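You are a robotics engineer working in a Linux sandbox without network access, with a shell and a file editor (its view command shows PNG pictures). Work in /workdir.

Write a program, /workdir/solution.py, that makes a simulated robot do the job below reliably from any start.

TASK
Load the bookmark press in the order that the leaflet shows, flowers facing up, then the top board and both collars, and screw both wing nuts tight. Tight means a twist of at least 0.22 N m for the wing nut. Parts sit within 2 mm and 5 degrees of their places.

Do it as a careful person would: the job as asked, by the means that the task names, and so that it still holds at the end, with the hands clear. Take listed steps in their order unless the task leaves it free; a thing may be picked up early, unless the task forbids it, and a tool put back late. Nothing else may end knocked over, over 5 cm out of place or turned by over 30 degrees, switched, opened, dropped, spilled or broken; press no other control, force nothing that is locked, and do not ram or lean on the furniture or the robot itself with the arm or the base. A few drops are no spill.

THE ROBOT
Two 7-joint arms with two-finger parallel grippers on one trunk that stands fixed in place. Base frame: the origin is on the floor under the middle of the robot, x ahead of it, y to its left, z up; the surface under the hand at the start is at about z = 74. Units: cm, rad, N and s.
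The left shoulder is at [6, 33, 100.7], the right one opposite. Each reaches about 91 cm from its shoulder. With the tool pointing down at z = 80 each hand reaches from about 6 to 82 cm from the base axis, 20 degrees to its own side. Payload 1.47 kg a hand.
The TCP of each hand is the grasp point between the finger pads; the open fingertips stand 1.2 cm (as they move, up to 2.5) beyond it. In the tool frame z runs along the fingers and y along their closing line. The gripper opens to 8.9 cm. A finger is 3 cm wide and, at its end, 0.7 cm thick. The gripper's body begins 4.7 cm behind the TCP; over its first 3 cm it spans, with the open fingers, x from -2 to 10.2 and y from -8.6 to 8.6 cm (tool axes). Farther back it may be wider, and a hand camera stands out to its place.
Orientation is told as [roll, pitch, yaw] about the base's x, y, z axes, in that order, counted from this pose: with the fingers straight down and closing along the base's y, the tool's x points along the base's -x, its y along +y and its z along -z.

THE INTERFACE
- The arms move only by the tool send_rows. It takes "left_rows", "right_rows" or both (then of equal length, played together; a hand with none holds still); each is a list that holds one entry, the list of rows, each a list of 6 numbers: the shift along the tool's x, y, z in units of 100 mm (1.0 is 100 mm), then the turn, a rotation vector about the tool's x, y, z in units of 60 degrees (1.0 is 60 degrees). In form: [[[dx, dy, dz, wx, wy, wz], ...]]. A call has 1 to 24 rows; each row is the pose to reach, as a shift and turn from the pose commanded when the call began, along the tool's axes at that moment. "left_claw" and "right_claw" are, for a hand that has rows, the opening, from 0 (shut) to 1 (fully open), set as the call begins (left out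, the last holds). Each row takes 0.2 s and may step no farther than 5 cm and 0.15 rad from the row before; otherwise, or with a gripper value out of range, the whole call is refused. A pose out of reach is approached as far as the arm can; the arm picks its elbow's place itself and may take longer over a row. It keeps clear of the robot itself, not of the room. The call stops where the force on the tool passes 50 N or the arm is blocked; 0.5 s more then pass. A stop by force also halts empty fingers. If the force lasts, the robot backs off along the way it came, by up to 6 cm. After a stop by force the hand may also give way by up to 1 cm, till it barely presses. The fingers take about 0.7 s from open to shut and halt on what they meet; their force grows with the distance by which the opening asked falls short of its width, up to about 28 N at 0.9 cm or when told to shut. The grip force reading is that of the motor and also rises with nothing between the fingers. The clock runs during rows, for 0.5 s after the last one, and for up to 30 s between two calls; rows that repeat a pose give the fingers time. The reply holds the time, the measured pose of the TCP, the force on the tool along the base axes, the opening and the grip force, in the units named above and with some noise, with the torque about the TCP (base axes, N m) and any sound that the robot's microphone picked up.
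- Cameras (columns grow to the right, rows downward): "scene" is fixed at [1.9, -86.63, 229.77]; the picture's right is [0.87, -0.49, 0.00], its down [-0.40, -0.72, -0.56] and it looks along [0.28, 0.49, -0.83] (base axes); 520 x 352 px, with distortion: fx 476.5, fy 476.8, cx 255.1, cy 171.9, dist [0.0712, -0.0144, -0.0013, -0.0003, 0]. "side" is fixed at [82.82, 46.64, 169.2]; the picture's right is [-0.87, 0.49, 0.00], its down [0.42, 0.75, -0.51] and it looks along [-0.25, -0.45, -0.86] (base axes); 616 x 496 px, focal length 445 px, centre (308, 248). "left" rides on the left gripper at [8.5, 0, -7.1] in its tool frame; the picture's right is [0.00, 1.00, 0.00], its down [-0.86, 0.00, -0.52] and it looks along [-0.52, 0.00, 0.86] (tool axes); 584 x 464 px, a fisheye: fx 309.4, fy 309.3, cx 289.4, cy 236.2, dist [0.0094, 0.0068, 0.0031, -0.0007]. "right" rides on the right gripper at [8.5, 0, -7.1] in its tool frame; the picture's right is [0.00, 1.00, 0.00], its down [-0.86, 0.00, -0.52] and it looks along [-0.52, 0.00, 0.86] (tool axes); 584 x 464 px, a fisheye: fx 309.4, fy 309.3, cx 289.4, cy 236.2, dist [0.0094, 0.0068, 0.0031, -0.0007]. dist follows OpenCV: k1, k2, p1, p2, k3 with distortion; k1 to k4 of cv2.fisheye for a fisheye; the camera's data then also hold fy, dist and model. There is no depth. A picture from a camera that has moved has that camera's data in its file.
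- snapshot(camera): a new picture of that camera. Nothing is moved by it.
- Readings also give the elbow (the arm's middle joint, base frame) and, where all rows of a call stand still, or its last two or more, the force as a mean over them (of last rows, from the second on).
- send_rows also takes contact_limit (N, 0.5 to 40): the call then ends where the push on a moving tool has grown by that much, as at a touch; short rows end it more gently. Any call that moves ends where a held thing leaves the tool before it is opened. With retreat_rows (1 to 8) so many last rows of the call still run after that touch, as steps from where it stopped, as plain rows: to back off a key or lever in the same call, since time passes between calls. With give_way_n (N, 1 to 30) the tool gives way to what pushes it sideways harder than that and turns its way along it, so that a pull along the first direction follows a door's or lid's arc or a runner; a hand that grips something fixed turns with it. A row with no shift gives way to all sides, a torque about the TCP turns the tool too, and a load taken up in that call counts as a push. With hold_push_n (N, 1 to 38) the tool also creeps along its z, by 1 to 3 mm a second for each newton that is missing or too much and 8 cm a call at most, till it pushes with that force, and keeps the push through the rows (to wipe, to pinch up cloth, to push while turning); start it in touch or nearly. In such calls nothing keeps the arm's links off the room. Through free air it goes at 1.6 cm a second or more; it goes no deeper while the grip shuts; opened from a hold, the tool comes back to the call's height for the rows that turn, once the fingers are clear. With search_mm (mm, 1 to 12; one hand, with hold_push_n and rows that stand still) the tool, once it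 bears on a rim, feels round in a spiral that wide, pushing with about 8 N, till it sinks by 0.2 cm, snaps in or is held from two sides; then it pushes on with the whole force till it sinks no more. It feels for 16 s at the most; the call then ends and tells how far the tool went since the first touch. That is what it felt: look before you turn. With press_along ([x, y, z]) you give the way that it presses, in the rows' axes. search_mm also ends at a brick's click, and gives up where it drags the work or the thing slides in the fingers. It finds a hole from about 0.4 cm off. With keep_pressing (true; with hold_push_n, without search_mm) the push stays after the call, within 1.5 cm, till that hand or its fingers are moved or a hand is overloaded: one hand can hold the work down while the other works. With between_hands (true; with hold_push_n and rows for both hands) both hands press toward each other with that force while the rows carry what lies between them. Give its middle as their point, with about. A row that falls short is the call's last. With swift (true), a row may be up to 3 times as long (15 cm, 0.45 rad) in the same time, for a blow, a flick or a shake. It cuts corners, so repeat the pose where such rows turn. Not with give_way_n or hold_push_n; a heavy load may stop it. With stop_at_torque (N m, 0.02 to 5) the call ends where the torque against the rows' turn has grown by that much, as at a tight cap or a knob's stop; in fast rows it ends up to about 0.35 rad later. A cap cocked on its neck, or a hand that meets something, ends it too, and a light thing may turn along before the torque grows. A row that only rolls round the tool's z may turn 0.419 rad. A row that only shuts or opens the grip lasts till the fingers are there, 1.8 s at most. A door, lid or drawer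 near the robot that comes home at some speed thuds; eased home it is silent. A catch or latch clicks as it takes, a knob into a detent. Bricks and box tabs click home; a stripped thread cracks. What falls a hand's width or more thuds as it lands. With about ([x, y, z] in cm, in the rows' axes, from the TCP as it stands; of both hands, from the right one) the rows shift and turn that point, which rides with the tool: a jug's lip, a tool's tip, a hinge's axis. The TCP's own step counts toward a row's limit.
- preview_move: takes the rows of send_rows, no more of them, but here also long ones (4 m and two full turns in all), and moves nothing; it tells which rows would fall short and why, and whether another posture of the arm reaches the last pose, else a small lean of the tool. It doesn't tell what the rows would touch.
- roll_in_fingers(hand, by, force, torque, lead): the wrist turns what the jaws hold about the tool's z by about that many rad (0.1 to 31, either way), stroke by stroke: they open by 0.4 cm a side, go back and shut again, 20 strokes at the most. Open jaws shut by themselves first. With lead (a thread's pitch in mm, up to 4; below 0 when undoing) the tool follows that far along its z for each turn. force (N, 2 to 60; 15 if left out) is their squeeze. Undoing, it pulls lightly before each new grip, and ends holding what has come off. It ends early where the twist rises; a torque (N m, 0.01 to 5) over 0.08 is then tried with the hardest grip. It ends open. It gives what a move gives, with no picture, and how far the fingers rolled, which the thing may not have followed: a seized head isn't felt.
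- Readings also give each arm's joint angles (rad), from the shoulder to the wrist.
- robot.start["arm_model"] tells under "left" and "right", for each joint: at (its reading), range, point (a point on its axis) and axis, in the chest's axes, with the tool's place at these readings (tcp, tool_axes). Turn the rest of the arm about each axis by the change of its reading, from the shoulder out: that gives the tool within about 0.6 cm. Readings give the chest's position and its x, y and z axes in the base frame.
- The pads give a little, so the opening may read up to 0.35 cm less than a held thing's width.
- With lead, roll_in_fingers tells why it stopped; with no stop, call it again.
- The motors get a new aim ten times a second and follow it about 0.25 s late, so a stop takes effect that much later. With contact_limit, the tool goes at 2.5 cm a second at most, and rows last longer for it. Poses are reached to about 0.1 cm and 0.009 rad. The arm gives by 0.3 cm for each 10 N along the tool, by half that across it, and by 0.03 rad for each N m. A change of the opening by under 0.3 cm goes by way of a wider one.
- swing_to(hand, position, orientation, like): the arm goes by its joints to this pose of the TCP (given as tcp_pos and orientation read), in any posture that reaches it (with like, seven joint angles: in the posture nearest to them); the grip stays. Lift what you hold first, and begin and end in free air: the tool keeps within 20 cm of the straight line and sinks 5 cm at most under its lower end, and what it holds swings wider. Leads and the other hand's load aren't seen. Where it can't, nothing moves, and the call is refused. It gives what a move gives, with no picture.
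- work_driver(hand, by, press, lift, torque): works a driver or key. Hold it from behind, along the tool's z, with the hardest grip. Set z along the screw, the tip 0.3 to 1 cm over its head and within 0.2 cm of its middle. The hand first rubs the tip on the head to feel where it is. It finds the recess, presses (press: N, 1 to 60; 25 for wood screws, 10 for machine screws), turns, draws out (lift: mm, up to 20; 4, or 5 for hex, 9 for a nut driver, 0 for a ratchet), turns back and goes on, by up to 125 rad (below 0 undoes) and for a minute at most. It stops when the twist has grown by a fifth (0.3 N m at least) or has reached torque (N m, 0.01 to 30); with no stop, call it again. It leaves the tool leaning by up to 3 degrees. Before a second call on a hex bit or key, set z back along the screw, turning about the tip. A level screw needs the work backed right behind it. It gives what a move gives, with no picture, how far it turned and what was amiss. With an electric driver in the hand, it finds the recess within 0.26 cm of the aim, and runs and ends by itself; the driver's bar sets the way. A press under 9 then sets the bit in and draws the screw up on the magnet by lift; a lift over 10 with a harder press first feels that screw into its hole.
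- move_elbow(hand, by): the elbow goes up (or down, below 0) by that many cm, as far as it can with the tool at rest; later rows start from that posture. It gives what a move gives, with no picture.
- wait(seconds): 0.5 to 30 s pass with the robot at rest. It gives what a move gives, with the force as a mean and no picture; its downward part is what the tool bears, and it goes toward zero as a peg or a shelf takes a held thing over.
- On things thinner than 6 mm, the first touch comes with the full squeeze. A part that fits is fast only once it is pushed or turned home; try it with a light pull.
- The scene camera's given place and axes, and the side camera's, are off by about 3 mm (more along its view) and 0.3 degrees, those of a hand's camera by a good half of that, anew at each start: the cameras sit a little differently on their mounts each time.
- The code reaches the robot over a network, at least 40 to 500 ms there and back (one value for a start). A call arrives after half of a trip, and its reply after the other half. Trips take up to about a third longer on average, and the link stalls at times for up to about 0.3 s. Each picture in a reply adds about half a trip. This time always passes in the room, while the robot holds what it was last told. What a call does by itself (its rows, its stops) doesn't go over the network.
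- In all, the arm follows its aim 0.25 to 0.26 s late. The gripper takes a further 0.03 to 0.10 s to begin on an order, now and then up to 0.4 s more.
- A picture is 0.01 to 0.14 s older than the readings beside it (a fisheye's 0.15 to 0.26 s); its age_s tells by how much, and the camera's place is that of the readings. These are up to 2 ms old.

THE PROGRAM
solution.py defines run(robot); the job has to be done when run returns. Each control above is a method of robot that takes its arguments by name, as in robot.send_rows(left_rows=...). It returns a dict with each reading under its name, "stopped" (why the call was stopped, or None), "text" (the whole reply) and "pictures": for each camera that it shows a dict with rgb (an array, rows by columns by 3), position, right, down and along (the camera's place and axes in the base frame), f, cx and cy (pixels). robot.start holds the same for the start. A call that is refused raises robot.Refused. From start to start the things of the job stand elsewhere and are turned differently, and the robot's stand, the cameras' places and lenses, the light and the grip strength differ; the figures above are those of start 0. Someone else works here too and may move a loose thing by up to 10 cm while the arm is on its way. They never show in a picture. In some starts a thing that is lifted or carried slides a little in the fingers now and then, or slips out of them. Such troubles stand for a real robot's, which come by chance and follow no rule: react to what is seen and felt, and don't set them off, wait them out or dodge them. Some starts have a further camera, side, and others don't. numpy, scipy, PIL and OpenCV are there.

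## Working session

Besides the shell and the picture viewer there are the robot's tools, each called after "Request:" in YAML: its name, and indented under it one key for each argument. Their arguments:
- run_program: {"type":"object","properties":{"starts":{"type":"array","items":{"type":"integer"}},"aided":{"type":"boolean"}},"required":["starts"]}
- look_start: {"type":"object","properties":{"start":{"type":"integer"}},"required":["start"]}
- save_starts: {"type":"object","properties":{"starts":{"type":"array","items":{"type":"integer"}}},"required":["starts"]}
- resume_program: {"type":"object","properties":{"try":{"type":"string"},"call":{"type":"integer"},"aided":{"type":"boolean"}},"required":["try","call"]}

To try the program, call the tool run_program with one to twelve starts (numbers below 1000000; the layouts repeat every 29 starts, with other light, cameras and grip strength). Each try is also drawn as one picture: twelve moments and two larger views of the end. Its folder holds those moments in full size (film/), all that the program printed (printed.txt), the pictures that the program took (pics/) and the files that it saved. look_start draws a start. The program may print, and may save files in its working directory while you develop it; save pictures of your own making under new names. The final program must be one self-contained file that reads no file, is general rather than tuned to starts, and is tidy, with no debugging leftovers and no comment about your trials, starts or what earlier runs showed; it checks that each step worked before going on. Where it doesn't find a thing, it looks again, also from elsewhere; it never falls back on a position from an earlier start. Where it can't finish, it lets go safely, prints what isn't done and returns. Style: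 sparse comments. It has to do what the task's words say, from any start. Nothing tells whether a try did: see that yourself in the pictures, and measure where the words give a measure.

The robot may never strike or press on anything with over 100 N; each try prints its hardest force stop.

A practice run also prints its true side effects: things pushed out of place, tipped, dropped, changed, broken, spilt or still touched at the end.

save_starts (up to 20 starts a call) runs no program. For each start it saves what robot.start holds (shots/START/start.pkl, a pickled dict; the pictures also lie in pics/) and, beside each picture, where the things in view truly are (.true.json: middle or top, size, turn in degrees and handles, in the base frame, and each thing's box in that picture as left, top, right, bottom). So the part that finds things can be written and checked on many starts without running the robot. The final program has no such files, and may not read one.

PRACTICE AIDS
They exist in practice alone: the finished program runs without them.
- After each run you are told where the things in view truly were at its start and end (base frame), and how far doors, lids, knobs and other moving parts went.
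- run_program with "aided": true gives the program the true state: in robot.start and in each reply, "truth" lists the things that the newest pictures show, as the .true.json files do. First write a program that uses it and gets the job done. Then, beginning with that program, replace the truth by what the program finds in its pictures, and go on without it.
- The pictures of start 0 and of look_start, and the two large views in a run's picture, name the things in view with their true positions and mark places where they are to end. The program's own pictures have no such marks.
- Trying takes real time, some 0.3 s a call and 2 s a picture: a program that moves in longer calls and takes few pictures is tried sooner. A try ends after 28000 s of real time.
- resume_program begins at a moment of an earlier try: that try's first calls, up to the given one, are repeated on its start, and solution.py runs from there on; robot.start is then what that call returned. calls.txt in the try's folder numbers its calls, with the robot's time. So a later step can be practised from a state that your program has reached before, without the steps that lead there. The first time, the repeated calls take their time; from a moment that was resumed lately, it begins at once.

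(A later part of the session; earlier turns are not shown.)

View /workdir/view/b.png

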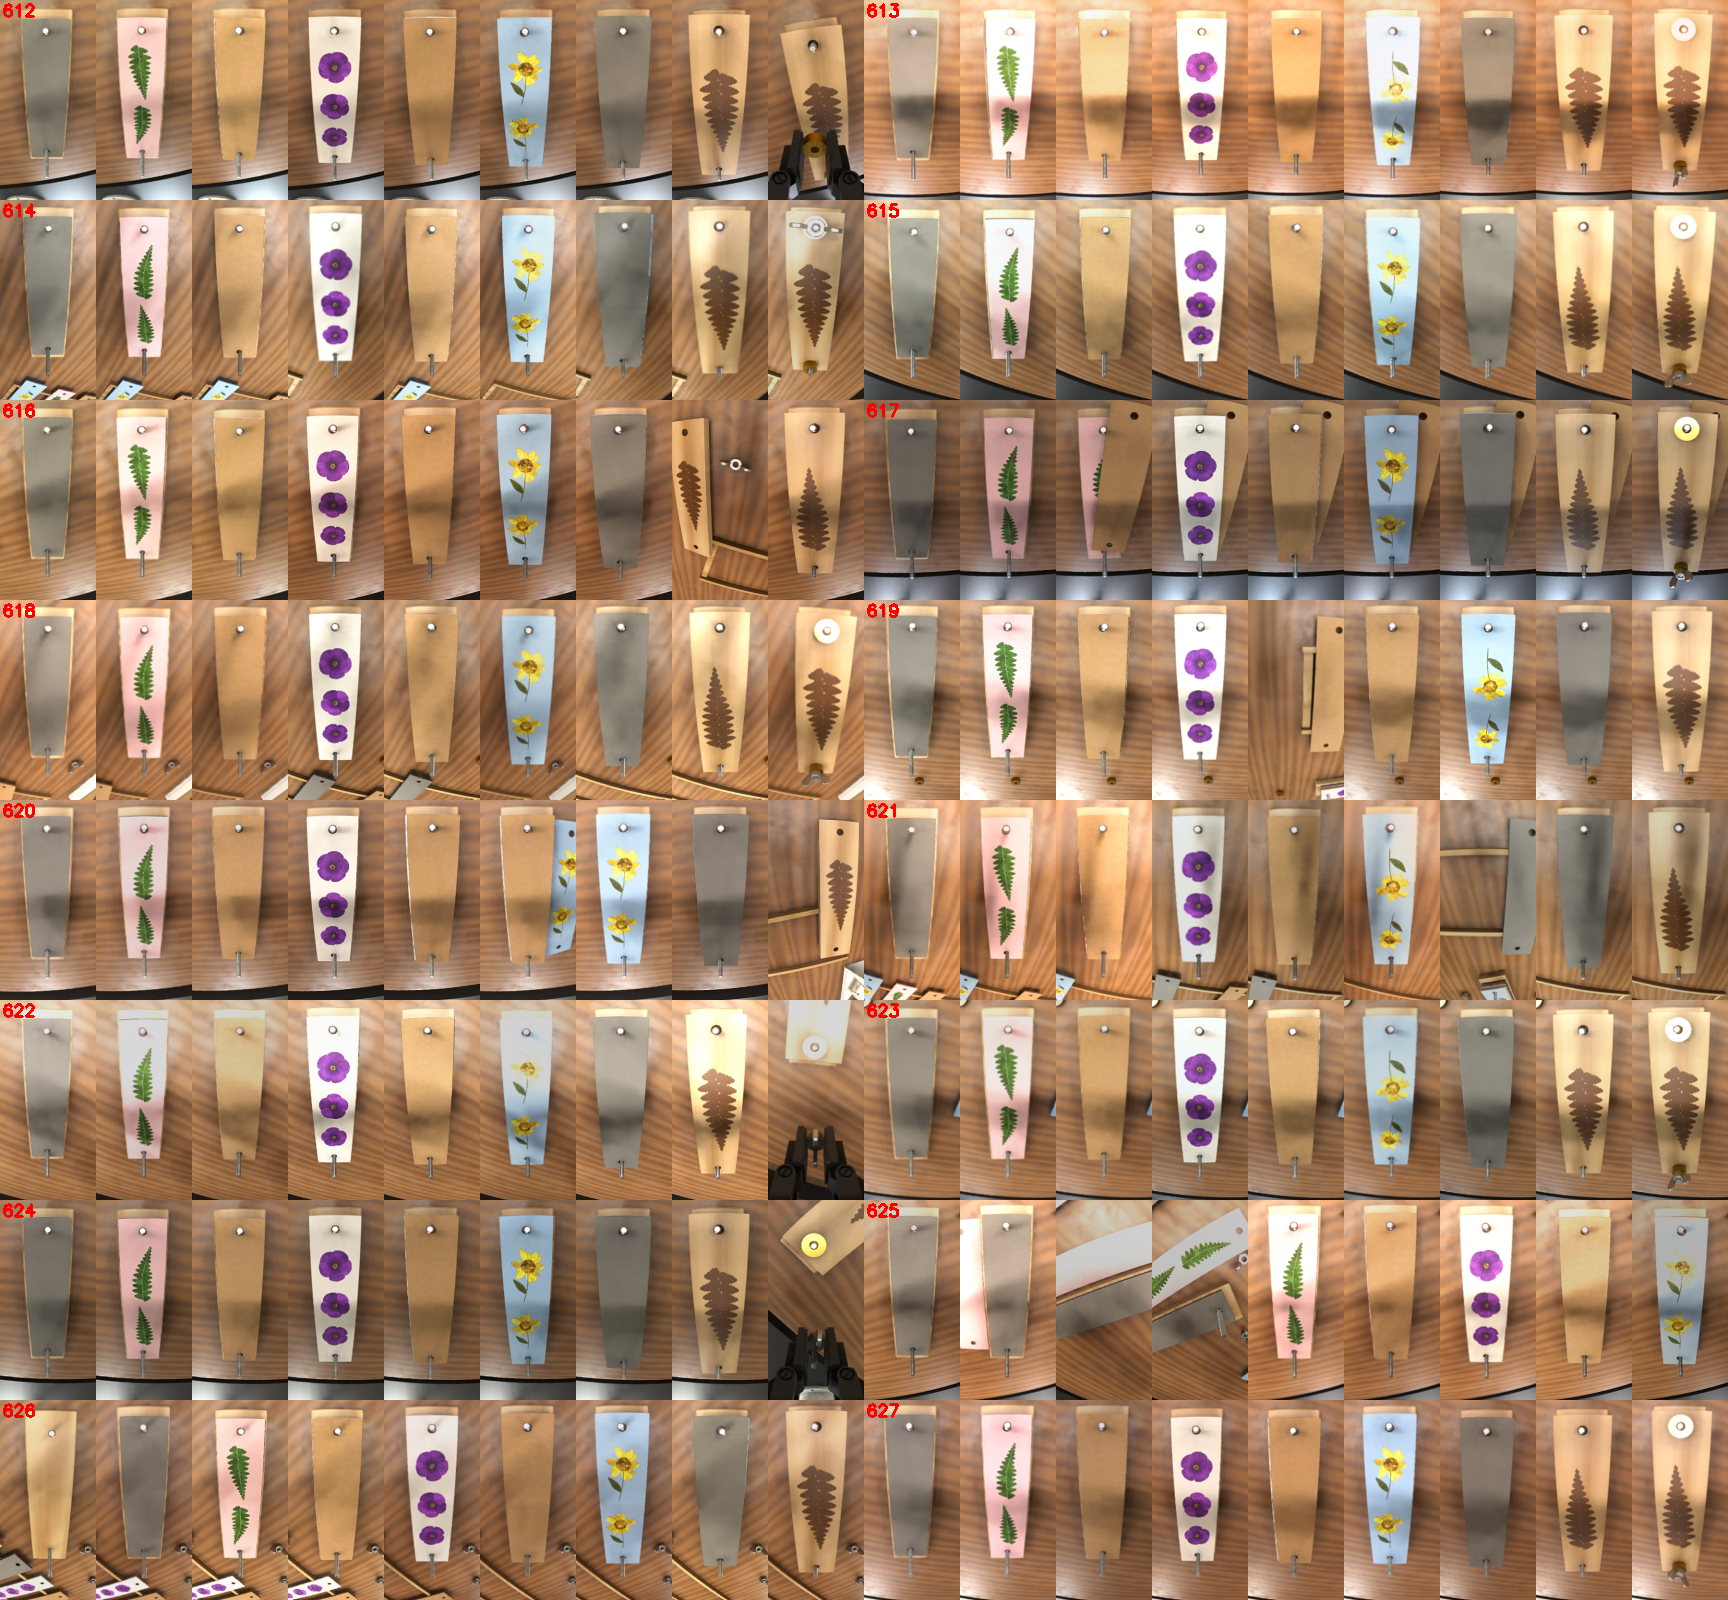

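View /workdir/view/a.png

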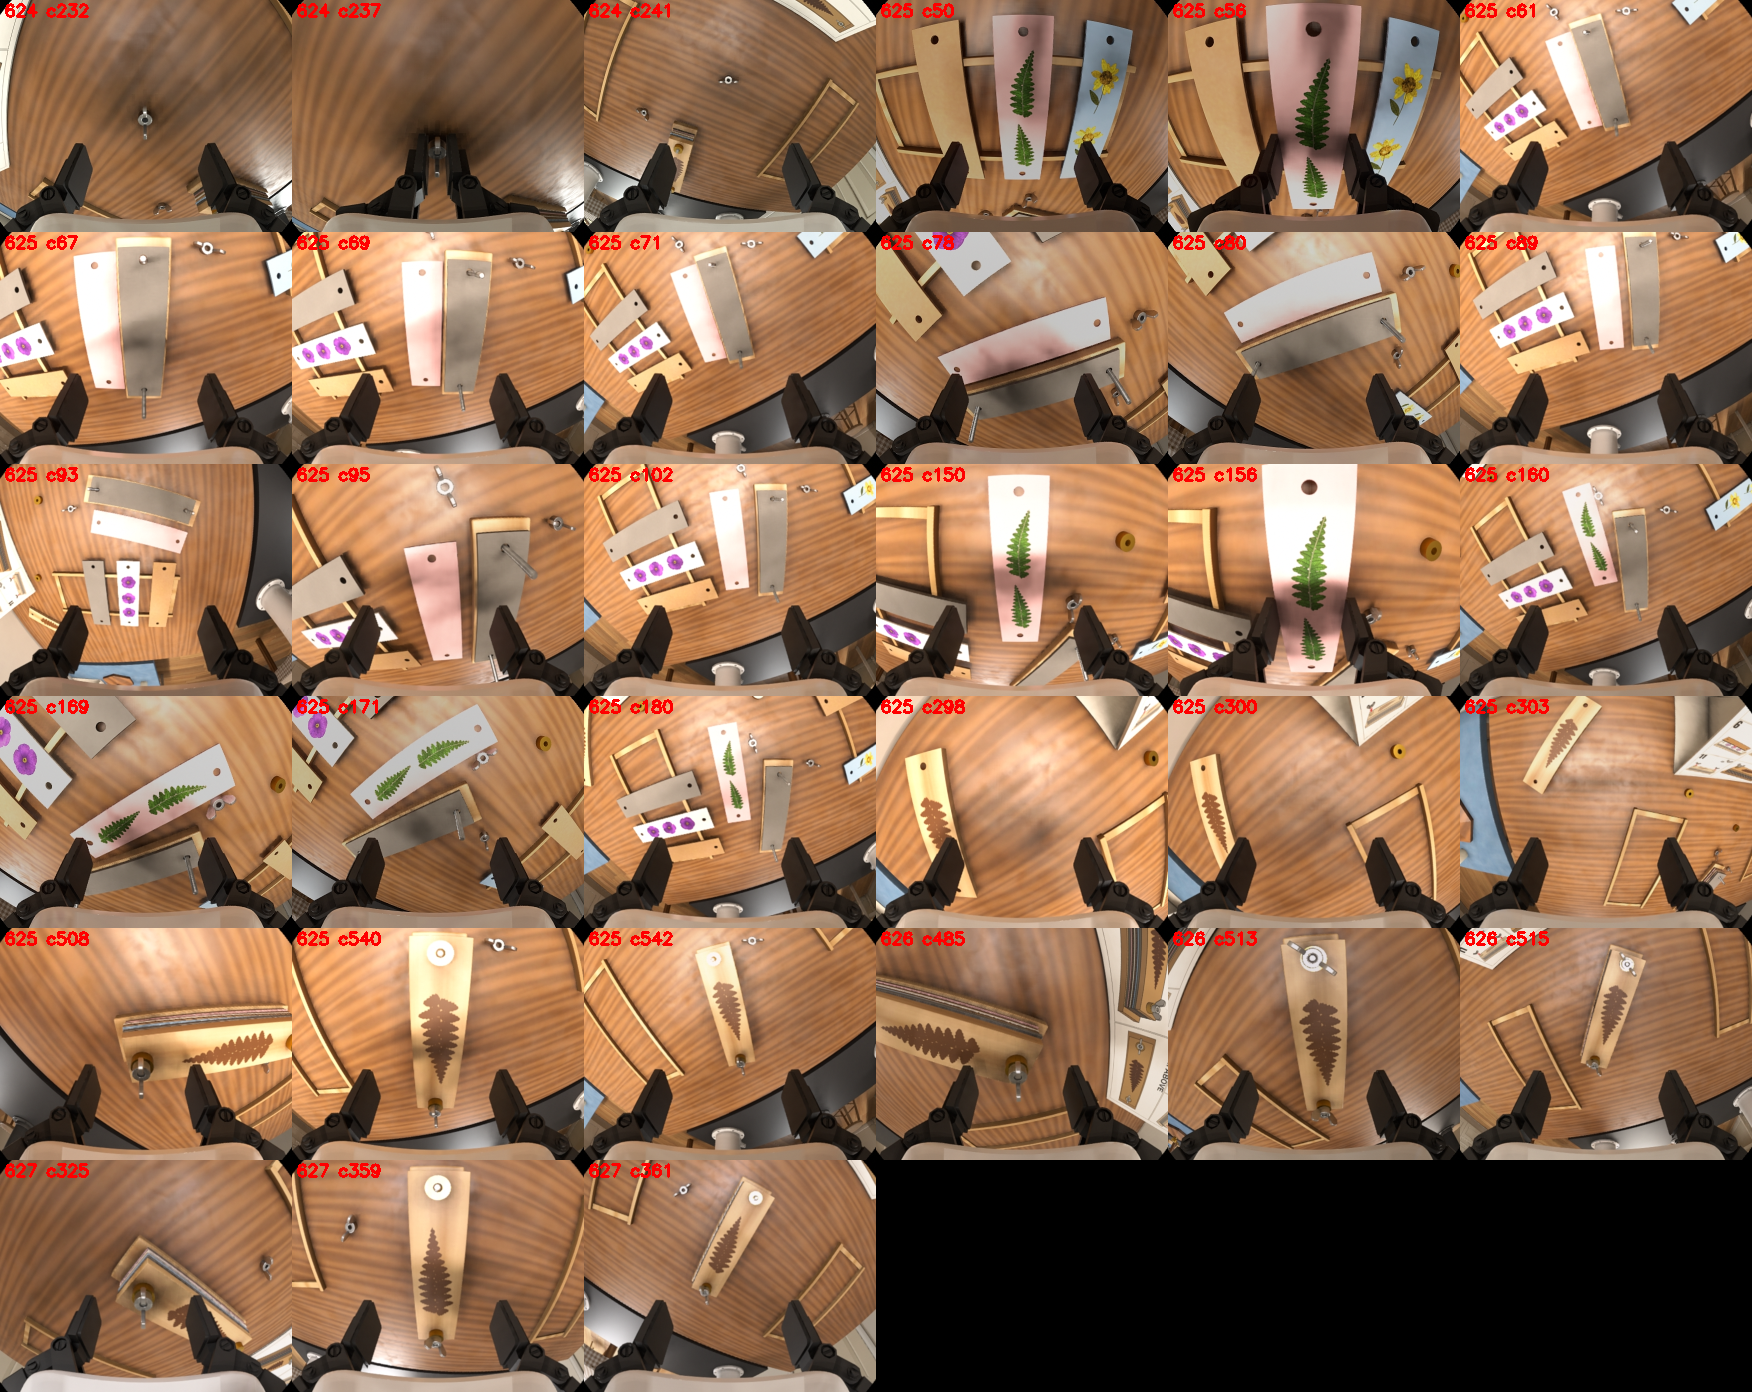

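View /workdir/view/a45.png

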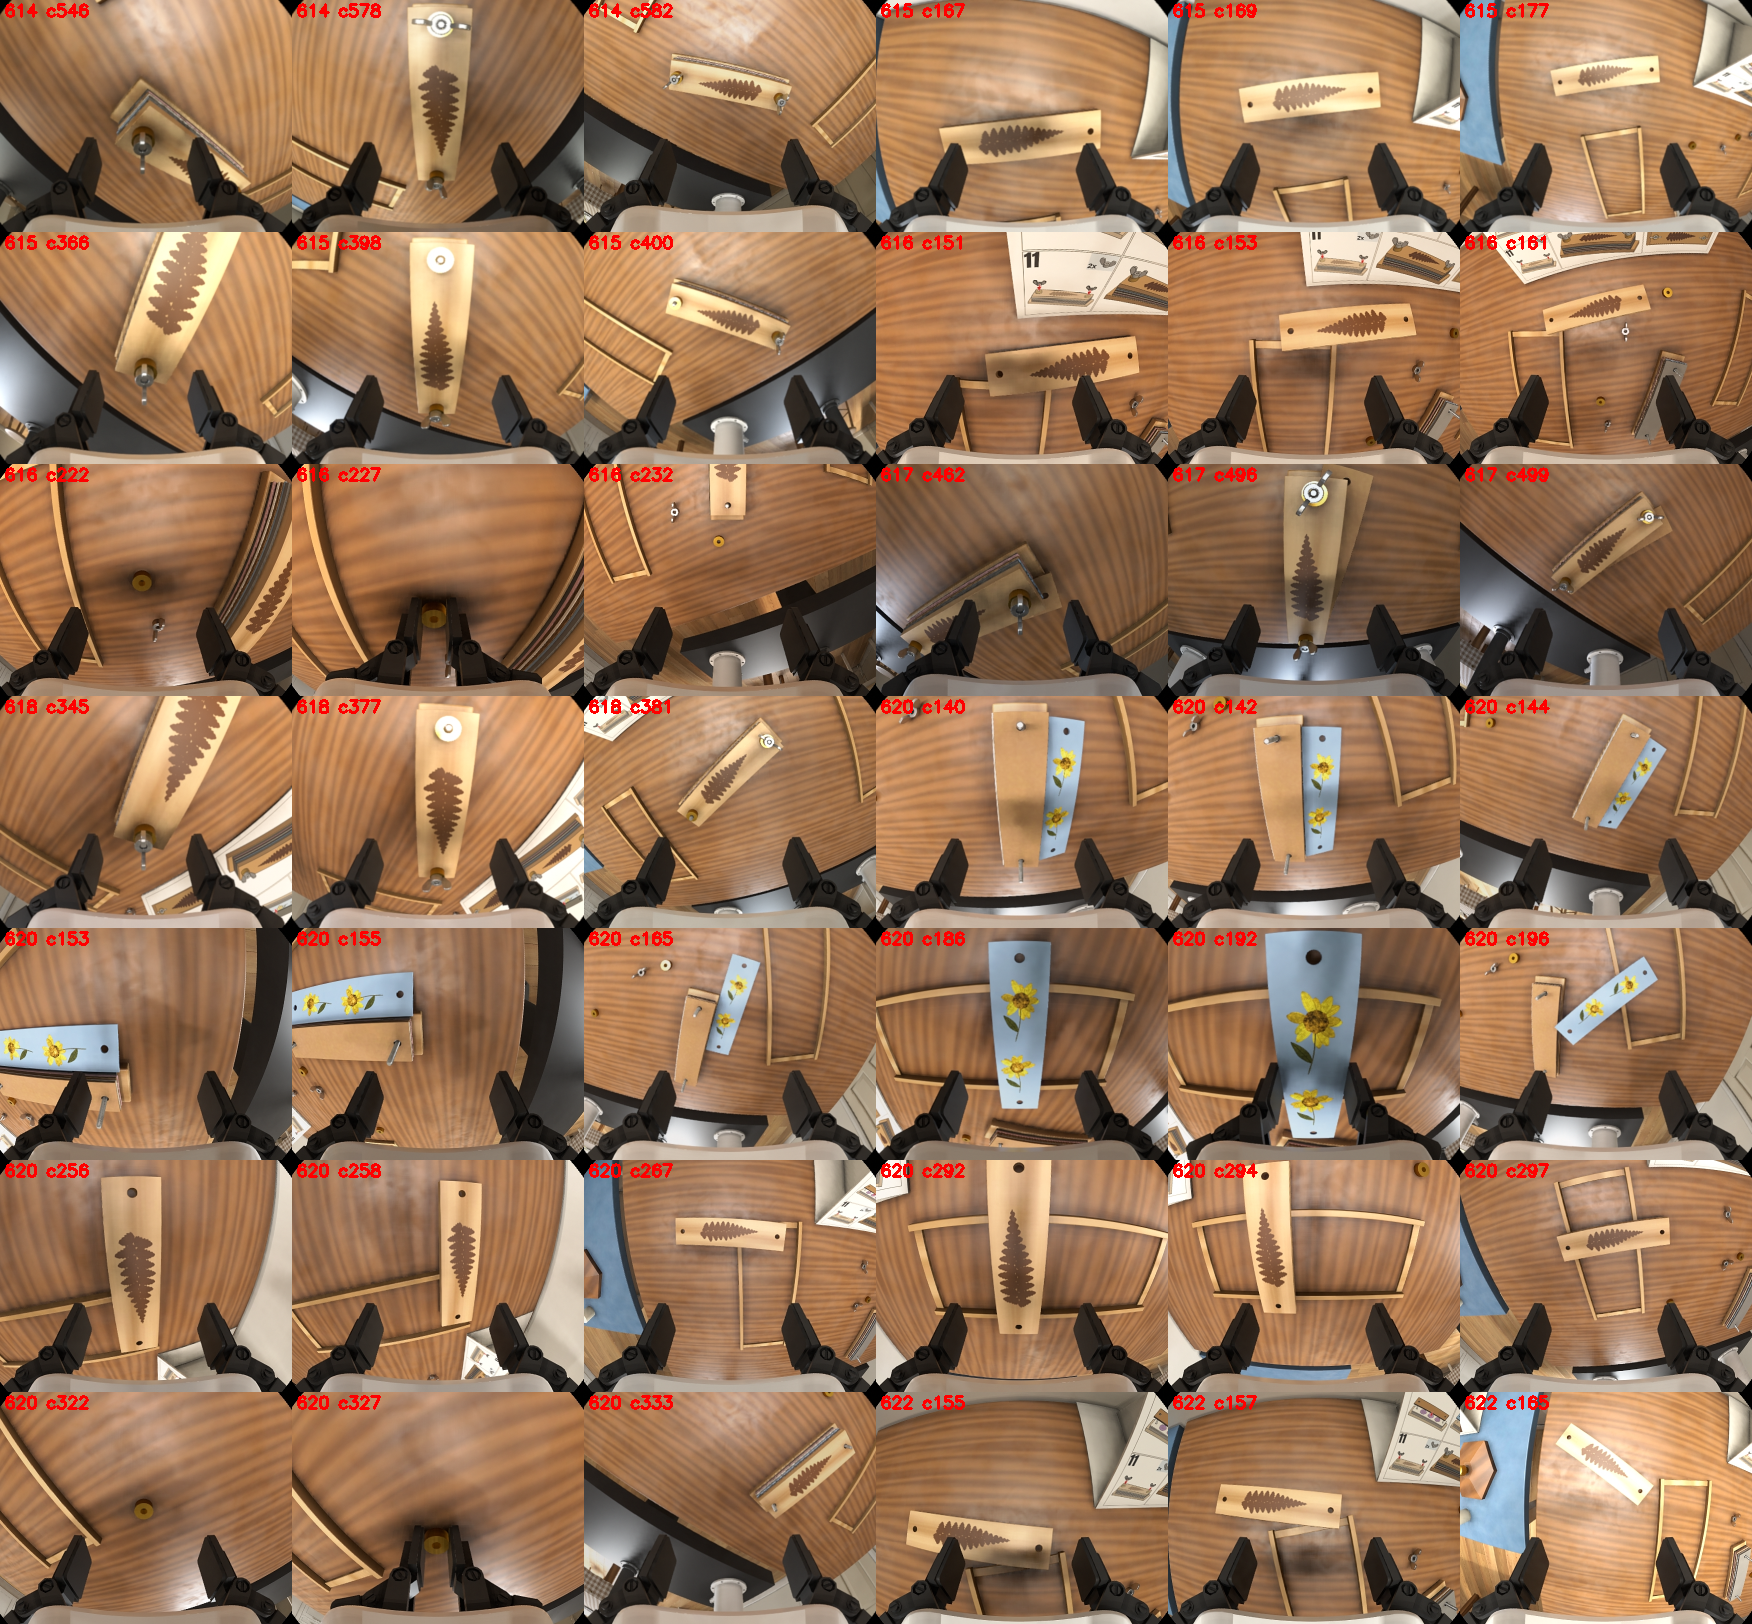

